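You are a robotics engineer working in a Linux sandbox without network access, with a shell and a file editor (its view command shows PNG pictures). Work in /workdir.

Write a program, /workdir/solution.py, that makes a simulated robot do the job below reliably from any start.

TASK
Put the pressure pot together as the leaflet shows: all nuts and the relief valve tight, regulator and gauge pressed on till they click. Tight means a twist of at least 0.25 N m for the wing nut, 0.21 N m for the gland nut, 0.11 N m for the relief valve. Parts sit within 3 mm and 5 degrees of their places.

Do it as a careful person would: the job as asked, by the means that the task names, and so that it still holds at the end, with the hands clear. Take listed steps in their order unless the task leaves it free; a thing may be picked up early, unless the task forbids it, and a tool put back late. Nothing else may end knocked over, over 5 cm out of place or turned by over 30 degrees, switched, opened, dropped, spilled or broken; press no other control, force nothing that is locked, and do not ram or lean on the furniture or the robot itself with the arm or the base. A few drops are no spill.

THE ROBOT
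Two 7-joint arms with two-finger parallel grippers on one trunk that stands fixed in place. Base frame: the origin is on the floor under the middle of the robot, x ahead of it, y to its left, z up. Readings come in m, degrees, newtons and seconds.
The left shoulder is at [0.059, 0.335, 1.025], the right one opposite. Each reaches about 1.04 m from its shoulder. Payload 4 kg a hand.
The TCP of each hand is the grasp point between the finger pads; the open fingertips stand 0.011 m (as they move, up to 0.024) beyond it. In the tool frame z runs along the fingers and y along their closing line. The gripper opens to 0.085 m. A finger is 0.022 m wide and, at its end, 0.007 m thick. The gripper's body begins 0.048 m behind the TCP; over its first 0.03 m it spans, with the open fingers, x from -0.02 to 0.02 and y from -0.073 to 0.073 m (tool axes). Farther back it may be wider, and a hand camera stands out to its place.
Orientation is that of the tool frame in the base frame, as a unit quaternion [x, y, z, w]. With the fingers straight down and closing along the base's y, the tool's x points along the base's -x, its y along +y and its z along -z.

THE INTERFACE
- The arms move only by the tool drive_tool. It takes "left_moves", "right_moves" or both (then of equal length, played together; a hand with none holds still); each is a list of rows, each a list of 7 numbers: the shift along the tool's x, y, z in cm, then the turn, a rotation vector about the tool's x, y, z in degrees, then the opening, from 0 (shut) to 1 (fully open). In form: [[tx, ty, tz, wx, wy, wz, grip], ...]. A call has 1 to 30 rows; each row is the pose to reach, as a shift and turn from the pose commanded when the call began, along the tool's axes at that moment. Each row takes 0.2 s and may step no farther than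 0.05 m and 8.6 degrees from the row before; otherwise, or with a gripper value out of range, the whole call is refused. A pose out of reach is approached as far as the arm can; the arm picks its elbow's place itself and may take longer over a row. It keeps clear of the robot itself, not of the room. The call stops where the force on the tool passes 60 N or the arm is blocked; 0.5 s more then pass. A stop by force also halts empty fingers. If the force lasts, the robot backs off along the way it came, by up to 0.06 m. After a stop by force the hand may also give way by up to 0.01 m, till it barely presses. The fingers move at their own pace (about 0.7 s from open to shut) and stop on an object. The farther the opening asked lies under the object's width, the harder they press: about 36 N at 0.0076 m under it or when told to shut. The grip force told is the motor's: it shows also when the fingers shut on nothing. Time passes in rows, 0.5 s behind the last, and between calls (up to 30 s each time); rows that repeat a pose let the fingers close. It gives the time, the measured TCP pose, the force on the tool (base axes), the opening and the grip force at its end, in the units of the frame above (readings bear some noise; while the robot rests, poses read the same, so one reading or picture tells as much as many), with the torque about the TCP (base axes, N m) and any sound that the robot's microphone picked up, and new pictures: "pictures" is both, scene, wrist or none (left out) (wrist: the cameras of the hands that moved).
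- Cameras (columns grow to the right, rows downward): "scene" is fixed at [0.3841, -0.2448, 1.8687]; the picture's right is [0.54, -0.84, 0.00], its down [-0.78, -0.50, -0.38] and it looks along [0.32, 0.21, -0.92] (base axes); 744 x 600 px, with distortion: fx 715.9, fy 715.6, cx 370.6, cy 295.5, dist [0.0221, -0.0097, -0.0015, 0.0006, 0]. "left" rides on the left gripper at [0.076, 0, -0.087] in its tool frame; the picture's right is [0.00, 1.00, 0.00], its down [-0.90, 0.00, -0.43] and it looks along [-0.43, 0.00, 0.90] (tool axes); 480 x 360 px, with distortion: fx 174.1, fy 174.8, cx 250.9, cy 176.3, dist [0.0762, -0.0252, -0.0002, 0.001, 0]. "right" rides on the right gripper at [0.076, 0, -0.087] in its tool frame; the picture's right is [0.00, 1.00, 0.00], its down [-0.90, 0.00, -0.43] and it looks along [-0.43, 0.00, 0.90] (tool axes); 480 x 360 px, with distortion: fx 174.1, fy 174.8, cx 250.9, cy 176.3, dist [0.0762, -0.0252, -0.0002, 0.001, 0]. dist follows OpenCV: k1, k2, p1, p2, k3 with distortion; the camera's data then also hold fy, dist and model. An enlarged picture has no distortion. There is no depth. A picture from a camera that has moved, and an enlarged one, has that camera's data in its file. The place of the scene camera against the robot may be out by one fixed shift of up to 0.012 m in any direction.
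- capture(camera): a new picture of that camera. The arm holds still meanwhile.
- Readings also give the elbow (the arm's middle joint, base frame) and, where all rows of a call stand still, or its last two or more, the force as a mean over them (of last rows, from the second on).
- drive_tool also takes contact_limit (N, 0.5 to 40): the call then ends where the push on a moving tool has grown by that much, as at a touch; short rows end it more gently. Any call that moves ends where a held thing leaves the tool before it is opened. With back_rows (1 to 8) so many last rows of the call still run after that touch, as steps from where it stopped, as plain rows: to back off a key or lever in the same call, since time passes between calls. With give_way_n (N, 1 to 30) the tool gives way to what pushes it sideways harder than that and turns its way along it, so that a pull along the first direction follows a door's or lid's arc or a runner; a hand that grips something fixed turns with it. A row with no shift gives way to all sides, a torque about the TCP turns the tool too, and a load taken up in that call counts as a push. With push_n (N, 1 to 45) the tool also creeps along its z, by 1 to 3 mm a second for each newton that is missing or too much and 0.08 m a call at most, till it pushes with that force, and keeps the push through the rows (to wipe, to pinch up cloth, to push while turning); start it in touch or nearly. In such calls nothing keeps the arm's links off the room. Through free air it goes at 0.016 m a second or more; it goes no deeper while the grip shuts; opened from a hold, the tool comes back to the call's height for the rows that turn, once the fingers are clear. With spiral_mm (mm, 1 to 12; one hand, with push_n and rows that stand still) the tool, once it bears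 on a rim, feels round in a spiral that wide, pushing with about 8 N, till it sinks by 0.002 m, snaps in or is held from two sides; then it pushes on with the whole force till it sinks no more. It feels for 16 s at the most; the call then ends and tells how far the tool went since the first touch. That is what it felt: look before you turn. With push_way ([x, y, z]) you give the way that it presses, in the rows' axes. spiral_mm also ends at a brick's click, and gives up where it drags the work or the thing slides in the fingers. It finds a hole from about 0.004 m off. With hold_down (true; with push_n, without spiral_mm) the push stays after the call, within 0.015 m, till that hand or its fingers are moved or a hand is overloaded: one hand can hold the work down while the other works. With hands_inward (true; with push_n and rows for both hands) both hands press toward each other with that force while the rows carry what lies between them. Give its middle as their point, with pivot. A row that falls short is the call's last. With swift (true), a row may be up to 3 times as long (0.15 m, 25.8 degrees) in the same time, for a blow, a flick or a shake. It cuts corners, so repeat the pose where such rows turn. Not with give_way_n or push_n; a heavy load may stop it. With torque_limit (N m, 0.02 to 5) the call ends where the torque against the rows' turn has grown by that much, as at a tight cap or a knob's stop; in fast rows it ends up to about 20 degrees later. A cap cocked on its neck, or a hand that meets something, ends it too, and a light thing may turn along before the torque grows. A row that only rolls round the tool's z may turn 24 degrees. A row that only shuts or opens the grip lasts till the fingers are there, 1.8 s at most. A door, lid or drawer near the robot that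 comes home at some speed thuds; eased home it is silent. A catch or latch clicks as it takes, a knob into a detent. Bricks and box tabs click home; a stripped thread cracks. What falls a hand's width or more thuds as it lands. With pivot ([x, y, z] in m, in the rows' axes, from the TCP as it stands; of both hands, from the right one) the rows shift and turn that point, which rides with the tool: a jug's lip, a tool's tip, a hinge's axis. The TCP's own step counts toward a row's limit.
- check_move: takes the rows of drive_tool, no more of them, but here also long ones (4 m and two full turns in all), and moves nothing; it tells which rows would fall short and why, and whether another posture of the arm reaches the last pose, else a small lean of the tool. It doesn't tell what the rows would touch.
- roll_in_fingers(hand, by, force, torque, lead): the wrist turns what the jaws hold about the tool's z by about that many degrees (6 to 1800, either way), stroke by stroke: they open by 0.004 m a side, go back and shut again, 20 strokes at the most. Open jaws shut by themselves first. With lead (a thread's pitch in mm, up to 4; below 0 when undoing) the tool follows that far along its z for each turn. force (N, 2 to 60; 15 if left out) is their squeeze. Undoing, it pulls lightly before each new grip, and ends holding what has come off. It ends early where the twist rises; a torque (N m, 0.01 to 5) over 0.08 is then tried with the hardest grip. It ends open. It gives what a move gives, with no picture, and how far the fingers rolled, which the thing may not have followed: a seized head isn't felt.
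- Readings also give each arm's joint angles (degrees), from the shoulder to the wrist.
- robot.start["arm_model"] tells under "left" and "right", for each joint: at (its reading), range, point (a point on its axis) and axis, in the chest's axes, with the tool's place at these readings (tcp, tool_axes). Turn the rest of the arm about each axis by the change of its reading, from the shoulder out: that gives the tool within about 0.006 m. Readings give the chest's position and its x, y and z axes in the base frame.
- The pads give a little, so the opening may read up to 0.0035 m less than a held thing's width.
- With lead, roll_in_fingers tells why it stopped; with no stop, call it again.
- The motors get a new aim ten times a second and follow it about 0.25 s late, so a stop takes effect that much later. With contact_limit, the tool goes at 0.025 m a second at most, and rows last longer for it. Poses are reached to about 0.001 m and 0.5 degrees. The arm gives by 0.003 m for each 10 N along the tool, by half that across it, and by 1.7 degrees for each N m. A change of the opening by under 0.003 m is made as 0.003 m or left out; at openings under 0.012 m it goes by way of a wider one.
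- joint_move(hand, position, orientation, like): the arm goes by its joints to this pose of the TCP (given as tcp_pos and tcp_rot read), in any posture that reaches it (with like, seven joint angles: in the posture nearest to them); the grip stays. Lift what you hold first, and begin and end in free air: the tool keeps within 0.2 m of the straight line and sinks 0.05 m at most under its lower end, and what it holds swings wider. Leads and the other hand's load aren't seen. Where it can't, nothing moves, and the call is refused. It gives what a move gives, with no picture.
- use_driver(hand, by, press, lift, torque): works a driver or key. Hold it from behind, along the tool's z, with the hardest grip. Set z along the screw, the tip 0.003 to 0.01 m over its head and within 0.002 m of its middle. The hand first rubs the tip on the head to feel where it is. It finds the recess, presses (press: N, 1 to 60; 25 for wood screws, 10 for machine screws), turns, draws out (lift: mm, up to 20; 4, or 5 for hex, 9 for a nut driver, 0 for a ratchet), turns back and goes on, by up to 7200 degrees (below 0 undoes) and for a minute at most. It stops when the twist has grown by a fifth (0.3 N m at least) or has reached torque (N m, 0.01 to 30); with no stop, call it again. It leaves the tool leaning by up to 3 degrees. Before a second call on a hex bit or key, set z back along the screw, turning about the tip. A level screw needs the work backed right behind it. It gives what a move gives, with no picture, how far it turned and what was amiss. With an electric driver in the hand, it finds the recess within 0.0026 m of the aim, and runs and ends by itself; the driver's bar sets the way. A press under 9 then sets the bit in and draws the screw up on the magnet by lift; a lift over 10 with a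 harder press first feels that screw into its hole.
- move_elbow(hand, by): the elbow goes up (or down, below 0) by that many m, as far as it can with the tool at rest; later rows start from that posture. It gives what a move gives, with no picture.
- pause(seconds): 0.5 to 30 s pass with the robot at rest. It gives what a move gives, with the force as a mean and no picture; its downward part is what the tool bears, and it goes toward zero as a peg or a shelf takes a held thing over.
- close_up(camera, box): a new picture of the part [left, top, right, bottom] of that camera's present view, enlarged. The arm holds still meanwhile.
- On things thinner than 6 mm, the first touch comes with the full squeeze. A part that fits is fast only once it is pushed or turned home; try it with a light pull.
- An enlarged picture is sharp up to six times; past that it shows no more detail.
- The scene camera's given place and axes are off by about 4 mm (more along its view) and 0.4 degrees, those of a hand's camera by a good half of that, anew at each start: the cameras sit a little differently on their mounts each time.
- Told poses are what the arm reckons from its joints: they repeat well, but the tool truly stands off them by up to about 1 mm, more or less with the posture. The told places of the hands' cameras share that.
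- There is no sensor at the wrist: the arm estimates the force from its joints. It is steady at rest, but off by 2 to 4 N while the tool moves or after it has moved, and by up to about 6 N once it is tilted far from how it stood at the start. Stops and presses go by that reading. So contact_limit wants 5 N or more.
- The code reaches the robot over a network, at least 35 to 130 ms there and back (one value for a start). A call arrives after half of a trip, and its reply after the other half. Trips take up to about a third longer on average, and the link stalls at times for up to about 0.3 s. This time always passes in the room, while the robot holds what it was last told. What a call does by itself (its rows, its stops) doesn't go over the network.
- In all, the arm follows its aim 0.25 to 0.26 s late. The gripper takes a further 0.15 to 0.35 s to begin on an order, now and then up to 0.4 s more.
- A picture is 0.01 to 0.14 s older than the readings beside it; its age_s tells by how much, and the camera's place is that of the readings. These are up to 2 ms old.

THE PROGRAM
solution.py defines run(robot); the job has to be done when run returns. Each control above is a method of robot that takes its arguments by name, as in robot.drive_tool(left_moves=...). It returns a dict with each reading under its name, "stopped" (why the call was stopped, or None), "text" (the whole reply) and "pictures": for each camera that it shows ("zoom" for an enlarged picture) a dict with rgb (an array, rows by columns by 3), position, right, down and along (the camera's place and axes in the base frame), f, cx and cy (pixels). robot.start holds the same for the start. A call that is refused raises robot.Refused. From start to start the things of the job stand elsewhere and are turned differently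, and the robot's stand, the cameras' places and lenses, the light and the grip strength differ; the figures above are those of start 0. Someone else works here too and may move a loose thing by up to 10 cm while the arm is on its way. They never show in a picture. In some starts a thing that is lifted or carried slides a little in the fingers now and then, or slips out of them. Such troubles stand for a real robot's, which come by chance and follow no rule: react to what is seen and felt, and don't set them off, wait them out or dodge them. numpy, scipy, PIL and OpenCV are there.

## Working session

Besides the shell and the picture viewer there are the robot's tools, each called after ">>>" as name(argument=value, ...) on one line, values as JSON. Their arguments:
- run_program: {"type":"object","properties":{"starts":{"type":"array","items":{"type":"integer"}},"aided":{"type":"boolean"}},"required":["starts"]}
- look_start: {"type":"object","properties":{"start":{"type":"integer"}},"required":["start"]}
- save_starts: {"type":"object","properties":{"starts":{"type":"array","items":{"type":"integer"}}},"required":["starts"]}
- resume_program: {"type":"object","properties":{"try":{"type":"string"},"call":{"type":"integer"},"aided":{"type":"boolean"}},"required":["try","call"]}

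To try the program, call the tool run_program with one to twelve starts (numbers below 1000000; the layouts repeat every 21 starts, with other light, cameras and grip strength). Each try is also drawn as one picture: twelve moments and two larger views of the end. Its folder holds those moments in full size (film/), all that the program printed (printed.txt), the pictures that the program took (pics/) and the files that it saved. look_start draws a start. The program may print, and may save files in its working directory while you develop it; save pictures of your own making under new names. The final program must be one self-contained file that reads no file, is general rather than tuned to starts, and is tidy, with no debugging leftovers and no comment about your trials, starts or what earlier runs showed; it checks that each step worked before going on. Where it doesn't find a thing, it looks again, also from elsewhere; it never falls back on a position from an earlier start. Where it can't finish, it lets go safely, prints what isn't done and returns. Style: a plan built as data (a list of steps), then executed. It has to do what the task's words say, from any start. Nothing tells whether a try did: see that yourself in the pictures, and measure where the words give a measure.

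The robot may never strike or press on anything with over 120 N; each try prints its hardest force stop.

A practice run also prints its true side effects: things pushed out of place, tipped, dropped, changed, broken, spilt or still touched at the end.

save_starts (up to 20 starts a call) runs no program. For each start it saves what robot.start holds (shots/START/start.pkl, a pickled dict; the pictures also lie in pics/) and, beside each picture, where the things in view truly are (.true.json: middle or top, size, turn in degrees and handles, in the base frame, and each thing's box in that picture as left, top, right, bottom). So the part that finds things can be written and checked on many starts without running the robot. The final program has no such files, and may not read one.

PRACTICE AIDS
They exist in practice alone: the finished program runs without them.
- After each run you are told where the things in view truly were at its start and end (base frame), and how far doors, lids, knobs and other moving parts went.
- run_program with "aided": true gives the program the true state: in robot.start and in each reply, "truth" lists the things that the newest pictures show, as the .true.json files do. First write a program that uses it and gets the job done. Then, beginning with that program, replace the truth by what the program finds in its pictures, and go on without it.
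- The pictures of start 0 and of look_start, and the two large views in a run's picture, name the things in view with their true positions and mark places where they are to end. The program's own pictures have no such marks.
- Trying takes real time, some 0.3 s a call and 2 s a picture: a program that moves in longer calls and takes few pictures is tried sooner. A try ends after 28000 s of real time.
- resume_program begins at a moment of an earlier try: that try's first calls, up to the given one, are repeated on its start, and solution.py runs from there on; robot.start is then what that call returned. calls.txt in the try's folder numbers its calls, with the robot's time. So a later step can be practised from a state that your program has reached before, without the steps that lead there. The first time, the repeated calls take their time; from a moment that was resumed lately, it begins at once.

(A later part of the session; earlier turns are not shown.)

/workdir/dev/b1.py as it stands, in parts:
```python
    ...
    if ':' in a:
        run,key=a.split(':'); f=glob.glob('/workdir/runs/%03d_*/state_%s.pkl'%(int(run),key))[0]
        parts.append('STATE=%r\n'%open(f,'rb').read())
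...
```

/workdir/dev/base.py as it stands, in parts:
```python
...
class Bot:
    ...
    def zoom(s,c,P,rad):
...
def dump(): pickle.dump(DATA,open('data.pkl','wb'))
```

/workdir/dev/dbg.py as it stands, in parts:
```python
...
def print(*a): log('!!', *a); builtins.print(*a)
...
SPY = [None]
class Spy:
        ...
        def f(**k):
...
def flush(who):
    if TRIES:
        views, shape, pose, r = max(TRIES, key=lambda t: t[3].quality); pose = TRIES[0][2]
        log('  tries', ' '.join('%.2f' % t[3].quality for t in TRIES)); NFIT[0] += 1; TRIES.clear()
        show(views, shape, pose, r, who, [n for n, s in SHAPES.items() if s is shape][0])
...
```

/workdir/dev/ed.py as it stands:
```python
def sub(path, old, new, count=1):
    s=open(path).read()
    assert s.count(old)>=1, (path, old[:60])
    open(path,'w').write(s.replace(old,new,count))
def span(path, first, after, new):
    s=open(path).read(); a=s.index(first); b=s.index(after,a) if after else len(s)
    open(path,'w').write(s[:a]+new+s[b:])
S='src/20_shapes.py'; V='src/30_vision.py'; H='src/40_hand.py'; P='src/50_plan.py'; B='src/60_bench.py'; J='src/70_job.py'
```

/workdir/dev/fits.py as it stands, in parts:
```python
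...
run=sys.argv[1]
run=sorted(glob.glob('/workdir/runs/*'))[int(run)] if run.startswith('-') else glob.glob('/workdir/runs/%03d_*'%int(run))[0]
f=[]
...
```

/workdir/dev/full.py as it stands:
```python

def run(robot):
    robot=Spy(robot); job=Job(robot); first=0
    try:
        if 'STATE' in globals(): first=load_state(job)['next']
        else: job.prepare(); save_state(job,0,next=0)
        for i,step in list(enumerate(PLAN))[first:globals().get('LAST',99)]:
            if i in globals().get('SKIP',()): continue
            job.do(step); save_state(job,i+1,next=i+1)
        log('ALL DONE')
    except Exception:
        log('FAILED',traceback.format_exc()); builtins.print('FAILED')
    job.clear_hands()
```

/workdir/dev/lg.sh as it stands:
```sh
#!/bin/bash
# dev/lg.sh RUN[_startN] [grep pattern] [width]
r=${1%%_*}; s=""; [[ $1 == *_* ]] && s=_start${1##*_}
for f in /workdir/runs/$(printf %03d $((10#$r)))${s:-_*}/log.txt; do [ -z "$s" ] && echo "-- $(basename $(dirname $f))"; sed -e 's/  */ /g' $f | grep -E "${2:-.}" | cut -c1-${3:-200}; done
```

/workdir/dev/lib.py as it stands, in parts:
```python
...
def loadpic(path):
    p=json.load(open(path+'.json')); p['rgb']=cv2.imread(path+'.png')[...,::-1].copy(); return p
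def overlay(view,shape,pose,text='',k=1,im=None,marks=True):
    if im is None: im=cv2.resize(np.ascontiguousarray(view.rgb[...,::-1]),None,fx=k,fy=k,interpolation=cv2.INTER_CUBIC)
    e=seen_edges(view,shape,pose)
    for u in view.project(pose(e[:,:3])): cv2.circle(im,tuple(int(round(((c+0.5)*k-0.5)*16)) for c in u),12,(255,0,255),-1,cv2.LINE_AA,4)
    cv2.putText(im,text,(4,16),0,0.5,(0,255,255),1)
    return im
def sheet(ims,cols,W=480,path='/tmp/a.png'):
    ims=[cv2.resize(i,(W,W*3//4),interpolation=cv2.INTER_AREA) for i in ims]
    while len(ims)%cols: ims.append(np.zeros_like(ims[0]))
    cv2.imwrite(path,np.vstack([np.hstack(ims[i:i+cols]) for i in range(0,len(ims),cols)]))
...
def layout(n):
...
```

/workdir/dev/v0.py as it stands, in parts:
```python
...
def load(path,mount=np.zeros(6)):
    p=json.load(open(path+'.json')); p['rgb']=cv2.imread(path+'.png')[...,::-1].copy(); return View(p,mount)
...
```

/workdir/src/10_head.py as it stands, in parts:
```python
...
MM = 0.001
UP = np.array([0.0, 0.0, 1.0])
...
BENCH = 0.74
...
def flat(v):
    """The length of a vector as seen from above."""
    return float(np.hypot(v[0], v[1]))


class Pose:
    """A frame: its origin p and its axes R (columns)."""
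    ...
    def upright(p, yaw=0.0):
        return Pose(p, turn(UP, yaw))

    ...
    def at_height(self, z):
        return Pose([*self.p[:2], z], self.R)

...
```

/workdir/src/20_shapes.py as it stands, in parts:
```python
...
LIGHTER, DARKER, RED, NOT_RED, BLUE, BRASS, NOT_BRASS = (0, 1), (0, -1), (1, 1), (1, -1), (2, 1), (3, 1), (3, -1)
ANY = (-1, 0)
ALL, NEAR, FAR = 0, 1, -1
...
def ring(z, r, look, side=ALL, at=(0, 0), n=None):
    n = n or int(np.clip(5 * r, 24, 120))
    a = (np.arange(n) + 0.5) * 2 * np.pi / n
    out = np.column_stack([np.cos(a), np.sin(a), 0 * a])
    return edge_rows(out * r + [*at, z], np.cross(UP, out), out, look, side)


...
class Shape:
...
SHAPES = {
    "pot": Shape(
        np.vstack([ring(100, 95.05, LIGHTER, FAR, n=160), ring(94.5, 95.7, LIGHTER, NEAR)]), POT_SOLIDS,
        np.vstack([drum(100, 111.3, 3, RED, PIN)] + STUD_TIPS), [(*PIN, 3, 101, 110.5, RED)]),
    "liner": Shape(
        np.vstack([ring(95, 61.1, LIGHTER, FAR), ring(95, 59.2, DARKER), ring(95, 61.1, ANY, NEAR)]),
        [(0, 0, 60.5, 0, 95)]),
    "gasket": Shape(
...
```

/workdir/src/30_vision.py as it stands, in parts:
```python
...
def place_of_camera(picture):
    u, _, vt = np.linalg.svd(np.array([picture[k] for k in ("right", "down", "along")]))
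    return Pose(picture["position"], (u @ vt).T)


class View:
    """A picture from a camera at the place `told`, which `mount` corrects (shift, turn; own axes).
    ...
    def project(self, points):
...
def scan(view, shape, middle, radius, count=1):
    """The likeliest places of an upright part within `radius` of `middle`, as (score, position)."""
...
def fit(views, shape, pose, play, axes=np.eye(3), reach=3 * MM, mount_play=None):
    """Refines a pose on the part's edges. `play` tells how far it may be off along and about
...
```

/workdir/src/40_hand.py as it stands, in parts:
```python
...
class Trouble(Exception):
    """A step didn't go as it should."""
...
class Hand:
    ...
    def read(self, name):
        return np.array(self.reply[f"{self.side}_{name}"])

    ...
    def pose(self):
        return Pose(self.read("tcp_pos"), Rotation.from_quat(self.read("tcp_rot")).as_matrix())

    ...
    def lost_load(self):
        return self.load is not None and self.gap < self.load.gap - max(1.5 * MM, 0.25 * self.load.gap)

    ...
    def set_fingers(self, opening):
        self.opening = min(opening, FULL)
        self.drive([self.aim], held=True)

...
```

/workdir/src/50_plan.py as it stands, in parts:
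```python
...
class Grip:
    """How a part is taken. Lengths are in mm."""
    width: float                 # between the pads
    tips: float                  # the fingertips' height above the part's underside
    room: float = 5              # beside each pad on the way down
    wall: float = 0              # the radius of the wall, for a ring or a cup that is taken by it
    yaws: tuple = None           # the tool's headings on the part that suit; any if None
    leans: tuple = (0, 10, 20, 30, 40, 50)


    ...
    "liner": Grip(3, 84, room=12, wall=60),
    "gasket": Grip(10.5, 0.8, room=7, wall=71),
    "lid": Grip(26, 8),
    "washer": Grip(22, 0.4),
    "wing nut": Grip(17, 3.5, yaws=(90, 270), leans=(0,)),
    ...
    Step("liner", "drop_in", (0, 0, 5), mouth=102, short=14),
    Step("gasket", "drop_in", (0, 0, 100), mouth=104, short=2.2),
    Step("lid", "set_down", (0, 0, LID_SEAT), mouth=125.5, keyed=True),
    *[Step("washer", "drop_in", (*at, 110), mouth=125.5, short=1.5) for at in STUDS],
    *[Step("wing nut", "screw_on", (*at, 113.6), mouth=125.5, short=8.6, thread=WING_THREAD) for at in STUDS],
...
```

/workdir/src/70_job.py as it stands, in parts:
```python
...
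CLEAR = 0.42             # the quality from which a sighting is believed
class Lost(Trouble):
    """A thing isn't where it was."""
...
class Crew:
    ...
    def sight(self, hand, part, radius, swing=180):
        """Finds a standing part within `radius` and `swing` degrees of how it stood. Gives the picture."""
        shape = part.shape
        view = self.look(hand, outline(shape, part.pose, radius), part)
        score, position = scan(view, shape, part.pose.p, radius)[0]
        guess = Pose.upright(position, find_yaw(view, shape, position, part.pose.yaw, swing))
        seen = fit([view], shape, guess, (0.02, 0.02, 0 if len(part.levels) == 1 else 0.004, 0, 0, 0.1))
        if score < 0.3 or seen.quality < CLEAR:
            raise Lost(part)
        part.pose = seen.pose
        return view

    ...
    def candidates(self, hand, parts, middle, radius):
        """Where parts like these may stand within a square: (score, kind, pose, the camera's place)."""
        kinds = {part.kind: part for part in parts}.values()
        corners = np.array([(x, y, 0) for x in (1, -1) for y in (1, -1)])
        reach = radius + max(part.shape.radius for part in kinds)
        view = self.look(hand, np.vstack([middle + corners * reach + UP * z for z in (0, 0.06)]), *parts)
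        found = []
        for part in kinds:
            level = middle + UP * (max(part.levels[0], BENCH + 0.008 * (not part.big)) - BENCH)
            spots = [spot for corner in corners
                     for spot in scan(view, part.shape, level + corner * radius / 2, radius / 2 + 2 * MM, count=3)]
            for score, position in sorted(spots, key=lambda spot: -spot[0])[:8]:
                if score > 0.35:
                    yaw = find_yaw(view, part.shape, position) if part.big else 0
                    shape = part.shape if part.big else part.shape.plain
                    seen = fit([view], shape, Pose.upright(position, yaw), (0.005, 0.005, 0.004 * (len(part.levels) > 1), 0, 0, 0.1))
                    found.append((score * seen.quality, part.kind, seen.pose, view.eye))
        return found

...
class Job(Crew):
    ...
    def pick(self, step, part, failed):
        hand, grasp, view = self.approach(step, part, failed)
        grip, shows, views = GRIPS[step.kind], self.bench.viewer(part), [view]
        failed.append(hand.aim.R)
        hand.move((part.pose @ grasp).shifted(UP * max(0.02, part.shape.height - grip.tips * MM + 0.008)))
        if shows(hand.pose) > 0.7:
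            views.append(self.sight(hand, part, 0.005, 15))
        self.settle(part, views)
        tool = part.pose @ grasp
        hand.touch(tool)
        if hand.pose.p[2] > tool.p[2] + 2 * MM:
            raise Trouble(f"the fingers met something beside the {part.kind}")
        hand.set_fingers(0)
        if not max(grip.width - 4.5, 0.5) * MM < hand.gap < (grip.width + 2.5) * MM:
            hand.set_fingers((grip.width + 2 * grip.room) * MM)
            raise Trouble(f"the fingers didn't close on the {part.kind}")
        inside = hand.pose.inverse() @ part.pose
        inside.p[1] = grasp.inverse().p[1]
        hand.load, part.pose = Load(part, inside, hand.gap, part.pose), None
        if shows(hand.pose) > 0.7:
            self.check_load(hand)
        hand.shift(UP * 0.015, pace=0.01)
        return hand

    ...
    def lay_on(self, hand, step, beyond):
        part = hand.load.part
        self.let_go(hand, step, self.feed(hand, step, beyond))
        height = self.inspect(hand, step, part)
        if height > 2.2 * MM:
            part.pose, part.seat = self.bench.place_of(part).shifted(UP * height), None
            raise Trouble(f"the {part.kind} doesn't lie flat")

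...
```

```bash
cd /workdir; cat > /tmp/t1.py <<'E'
exec(open('/workdir/dev/lib.py').read())
opts={'now':SHAPES['liner'].body,
 'rimL':ring(95,61.1,LIGHTER),
 'rimA':ring(95,61,ANY),
 'rimL+base':np.vstack([ring(95,61.1,LIGHTER),ring(0,59,LIGHTER,NEAR)]),
 'sil':np.vstack([ring(95,61.1,LIGHTER,FAR),ring(0,59,LIGHTER,NEAR),ring(95,60,ANY,NEAR)]),
}
ims=[]
for n in range(100,112):
    run='/workdir/runs/027_start%d'%n; L=layout(n)['liner'][0]
    p=loadpic(sorted(glob.glob(run+'/pics/*zoom.png'))[5][:-4]); cam=place_of_camera(p)
    v=View(p,cam,np.zeros(6),lambda a,e: np.zeros(len(a),bool)); out=[]
    for k,e in opts.items():
        sh=Shape(e,SHAPES['liner'].solids/MM); mid=np.array([0.75,-0.24,BENCH])
        spots=[s for c in [(x,y,0) for x in (1,-1) for y in (1,-1)] for s in scan(v,sh,mid+np.array(c)*0.145,0.147,3)]
        t=max([s for s in spots if flat(s[1]-L.p)<0.015]+[(0,L.p)],key=lambda s:s[0]); f=max(s[0] for s in spots if flat(s[1]-L.p)>0.02)
        q=fit([v],SHAPES['liner'],Pose.upright(t[1]),(0.005,0.005,0,0,0,0.1)); q2=fit([v],sh,Pose.upright(t[1]),(0.005,0.005,0.004,0,0,0.1))
        out.append('%s %.2f/%.2f q%.2f,%.2f'%(k,t[0],f,q.quality,q2.quality))
    print(n,' | '.join(out))
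    if n in(100,103,105):
        u=v.project(L.p+UP*0.05).astype(int); im=overlay(v,Shape(opts['sil'],SHAPES['liner'].solids/MM),q2.pose,k=4); ims.append(im[max(0,4*u[1]-270):4*u[1]+270,4*u[0]-360:4*u[0]+360])
sheet(ims,3)
E
python3 /tmp/t1.py
```

```text
100 now 0.27/0.27 q0.76,0.83 | rimL 0.96/0.90 q0.76,0.96 | rimA 0.95/0.97 q0.76,0.95 | rimL+base 0.96/0.90 q0.76,0.96 | sil 0.96/0.90 q0.76,0.94
101 now 0.70/0.31 q0.85,0.85 | rimL 0.94/0.92 q0.85,0.93 | rimA 0.93/0.97 q0.85,0.89 | rimL+base 0.94/0.92 q0.85,0.93 | sil 0.89/0.87 q0.85,0.86
102 now 0.66/0.31 q0.84,0.85 | rimL 0.80/0.90 q0.84,0.95 | rimA 0.87/0.97 q0.84,0.92 | rimL+base 0.80/0.90 q0.84,0.95 | sil 0.89/0.87 q0.84,0.88
103 now 0.33/0.30 q0.81,0.84 | rimL 0.96/0.93 q0.81,0.96 | rimA 0.96/0.98 q0.81,0.94 | rimL+base 0.96/0.93 q0.81,0.96 | sil 0.95/0.92 q0.81,0.93
104 now 0.41/0.29 q0.81,0.83 | rimL 0.96/0.86 q0.81,0.96 | rimA 0.96/0.98 q0.81,0.95 | rimL+base 0.96/0.86 q0.81,0.96 | sil 0.94/0.85 q0.81,0.94
105 now 0.24/0.28 q0.59,0.58 | rimL 0.91/0.82 q0.59,0.90 | rimA 0.91/0.97 q0.59,0.90 | rimL+base 0.91/0.82 q0.59,0.90 | sil 0.91/0.79 q0.59,0.89
106 now 0.65/0.30 q0.79,0.81 | rimL 0.85/0.91 q0.79,0.94 | rimA 0.86/0.97 q0.79,0.92 | rimL+base 0.85/0.91 q0.79,0.94 | sil 0.81/0.87 q0.79,0.80
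107 now 0.33/0.29 q0.78,0.80 | rimL 0.96/0.95 q0.78,0.96 | rimA 0.96/0.98 q0.78,0.94 | rimL+base 0.96/0.95 q0.78,0.96 | sil 0.96/0.94 q0.78,0.93
108 now 0.51/0.35 q0.74,0.75 | rimL 0.61/0.82 q0.74,0.86 | rimA 0.77/0.95 q0.74,0.82 | rimL+base 0.61/0.82 q0.74,0.86 | sil 0.64/0.79 q0.74,0.83
109 now 0.34/0.30 q0.68,0.68 | rimL 0.84/0.91 q0.68,0.88 | rimA 0.83/0.97 q0.68,0.87 | rimL+base 0.84/0.91 q0.68,0.88 | sil 0.80/0.90 q0.68,0.85
110 now 0.41/0.31 q0.81,0.82 | rimL 0.95/0.92 q0.81,0.95 | rimA 0.95/0.98 q0.81,0.95 | rimL+base 0.95/0.92 q0.81,0.95 | sil 0.89/0.92 q0.81,0.92
111 now 0.59/0.27 q0.83,0.84 | rimL 0.93/0.92 q0.83,0.95 | rimA 0.92/0.97 q0.83,0.95 | rimL+base 0.93/0.92 q0.83,0.95 | sil 0.89/0.91 q0.83,0.93
```

View /tmp/a.png

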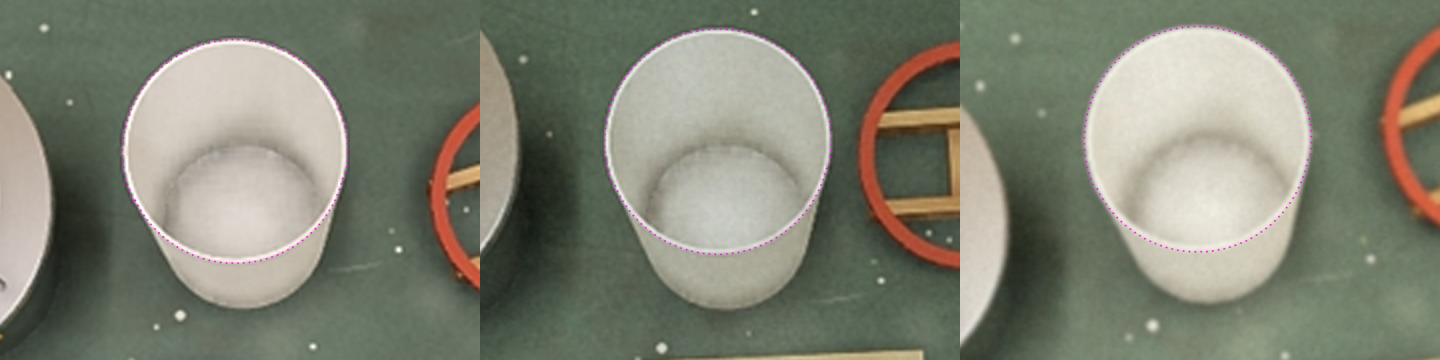

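```bash
cd /workdir; python3 - <<'E'
exec(open('dev/ed.py').read())
sub(S,"""        [(0, 0, 60.5, 0, 95)]),""","""        [(0, 0, 60.5, 0, 95)], sketch=ring(95, 61.1, LIGHTER)),""")
sub(J,"""        seen = fit([view], shape, guess, (0.02, 0.02, 0 if len(part.levels) == 1 else 0.004, 0, 0, 0.1))
        if score < 0.3 or seen.quality < CLEAR:
            raise Lost(part)
        part.pose = seen.pose
""","""        seen = fit([view], shape, guess, (0.02, 0.02, 0.004, 0, 0, 0.1))
        if score < 0.3 or seen.quality < CLEAR:
            raise Lost(part)
        if part is self.pot:
            seen = fit([view], shape, seen.pose.at_height(BENCH), (0.02, 0.02, 0, 0, 0, 0.1))
        part.pose = seen.pose
""")
sub(J,"(0.005, 0.005, 0.004 * (len(part.levels) > 1), 0, 0, 0.1))","(0.005, 0.005, 0.004, 0, 0, 0.1))")
sub(P,"""    wall: float = 0 ""","""    squeeze: float = 99          # how far under its width the fingers are told to go
    wall: float = 0 """)
sub(P,'Grip(10.5, 0.8, room=7, wall=71)','Grip(10.5, -1, room=7, squeeze=4, wall=71)')
sub(P,'Grip(22, 0.4)','Grip(22, -1.5, squeeze=4)')
sub(P,'mouth=104, short=2.2)','mouth=104, short=2.8)')
sub(P,'mouth=125.5, short=1.5)','mouth=125.5, short=2.5)')
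sub(H,"self.gap < self.load.gap - max(1.5 * MM, 0.25 * self.load.gap)","self.gap < self.opening + 0.8 * MM")
sub(J,"""        if hand.pose.p[2] > tool.p[2] + 2 * MM:
            raise Trouble(f"the fingers met something beside the {part.kind}")
        hand.set_fingers(0)
        if not max(grip.width - 4.5, 0.5) * MM < hand.gap < (grip.width + 2.5) * MM:""","""        if hand.pose.p[2] > tool.p[2] + 2.7 * MM:
            raise Trouble(f"the fingers met something beside the {part.kind}")
        hand.set_fingers(max(grip.width - grip.squeeze, 0) * MM)
        if not max(grip.width - 3, 1) * MM < hand.gap < (grip.width + 3) * MM:""")
sub(J,"if height > 2.2 * MM:","if height > 4 * MM:")
E
python3 dev/surv.py 27; for r in runs/02[1-7]*; do grep -h -A1 -E "con=(7|8)" $r/log.txt | grep -oE "gap[0-9.]+/[1-9][0-9]" ; done | sort | uniq -c | sort -k2.4n | awk '{printf "%s ",$2}'
```

```text
   100 pot 74/ 0  line 80/43  gask 92/ 0  lid 81/ 0  wash 75/62  wing 92/81  tube 73/40  glan 88/ 0  valv 51/24  gaug 69/ 0  regu 82/15  22s
   101 pot 81/ 0  line 80/44  gask 91/ 0  lid 83/19  wash 76/50  wing 94/74  tube 63/36  glan 85/ 0  valv 55/25  gaug 85/ 0  regu 88/16  25s
   102 pot 84/ 0  line 68/44  gask 91/ 0  lid 76/ 8  wash 75/56  wing 93/74  tube 60/35  glan 78/ 0  valv 60/20  gaug 75/ 0  regu 76/13  22s
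   103 pot 74/ 0  line 80/45  gask 91/ 0  lid 88/13  wash 75/68  wing 93/75  tube 73/34  glan 80/ 0  valv 72/19  gaug 78/15  regu 74/13  26s
   104 pot 80/ 0  line 79/39  gask 92/ 0  lid 85/ 7  wash 77/66  wing 92/76  tube 67/41  glan 79/ 0  valv 53/21  gaug 69/ 0  regu 75/13  26s
   105 pot 60/ 0  line 53/36  gask 85/ 0  lid 80/ 7  wash 76/66  wing 83/79  tube 71/34  glan 80/ 0  valv 54/21  gaug 71/ 0  regu 90/14  26s
   106 pot 79/ 0  line 69/44  gask 90/ 0  lid 89/ 7  wash 78/56  wing 92/74  tube 73/37  glan 81/ 0  valv 77/20  gaug 87/21  regu 89/20  26s
   107 pot 71/ 0  line 76/45  gask 90/ 0  lid 84/ 8  wash 79/56  wing 89/73  tube 63/36  glan 86/16  valv 49/37  gaug 87/23  regu 92/28  26s
   108 pot 68/ 0  line 46/38  gask 88/ 0  lid 88/ 0  wash 78/69  wing 94/75  tube 72/33  glan 84/ 0  valv 72/21  gaug 89/17  regu 75/14  25s
   109 pot 79/ 0  line 57/43  gask 87/ 0  lid 86/ 7  wash 75/68  wing 88/86  tube 72/29  glan 83/ 0  valv 70/27  gaug 77/27  regu 76/13  26s
   110 pot 85/ 0  line 78/44  gask 91/ 0  lid 82/ 9  wash 76/54  wing 89/74  tube 61/34  glan 80/ 0  valv 70/30  gaug 57/ 0  regu 83/16  27s
   111 pot 73/ 0  line 78/44  gask 89/ 0  lid 83/11  wash 75/65  wing 92/82  tube 71/43  glan 82/ 0  valv 66/22  gaug 77/ 0  regu 77/31  27s
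gap0.0/20 gap0.0/27 gap0.0/32 gap10.0/45 gap10.1/34 gap10.4/32 gap10.4/34 gap10.5/32 gap10.5/33 gap16.7/36 gap2.7/28 gap2.9/27 gap3.2/27 gap3.3/28 gap4.3/31 gap4.8/34 gap4.9/29 gap4.9/30 gap4.9/32 gap5.1/33 gap5.1/34 gap5.2/35 gap5.3/38 gap5.3/39 gap6.0/28 gap8.8/33 gap8.9/32 gap9.2/32 gap9.3/32 gap0.0/24 gap0.0/31 gap0.0/36 gap10.0/33 gap10.4/33 gap25.9/35 gap26.0/30 gap3.2/25 gap4.8/30 gap5.2/42 gap8.8/30 gap0.0/29 gap0.0/33 gap16.7/34 gap21.2/35 gap0.0/22 gap0.0/26 gap22.0/35 gap0.0/23 gap16.7/35 gap4.4/35 gap4.4/34 gap4.8/36 gap4.8/35 
```

```bash
cd /workdir; cat >> dev/dbg.py <<'E'
_look = Hand.look; LOOKS = open('looks.pkl', 'wb')
def look(self, points, others, past_load=True):
    v = _look(self, points, others, past_load); spy = SPY[0]
    import sys; f = sys._getframe(1); who = []
    while f and len(who) < 6: who.append(f.f_code.co_name); f = f.f_back
    pickle.dump(dict(n=spy.n, side=self.side, tool=(self.pose.p, self.pose.R), told=(v.told.p, v.told.R), mount=self.mount, gap=self.gap, who=who, truth=spy.fresh,
                     load=self.load and (self.load.part.kind, self.load.pose.p, self.load.pose.R), pic={k: x for k, x in spy.last.items() if k != 'rgb'},
                     jpg=cv2.imencode('.jpg', v.rgb[..., ::-1], [cv2.IMWRITE_JPEG_QUALITY, 97])[1].tobytes()), LOOKS); LOOKS.flush()
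    return v
Hand.look = look
E
python3 - <<'E'
exec(open('dev/ed.py').read())
sub('dev/fits.py',"glob.glob('/workdir/runs/%03d_*'%int(run))[0]","glob.glob('/workdir/runs/%03d_*%s'%(int(run.split('_')[0]),'start'+run.split('_')[1] if '_' in run else ''))[0]")
sub('dev/b1.py',"glob.glob('/workdir/runs/%03d_*/state_%s.pkl'%(int(run),key))[0]","glob.glob('/workdir/runs/%03d_*%s/state_%s.pkl'%(int(run.split('_')[0]),'start'+run.split('_')[1] if '_' in run else '',key))[0]")
E
python3 dev/b1.py /tmp/skip.py dev/full.py; cat /tmp/skip.py; df -h /workdir | tail -1; du -sh runs
```

```text
SKIP=(7,8)
/dev/vda        252G  2.2G   79G   3% /
631M	runs
```

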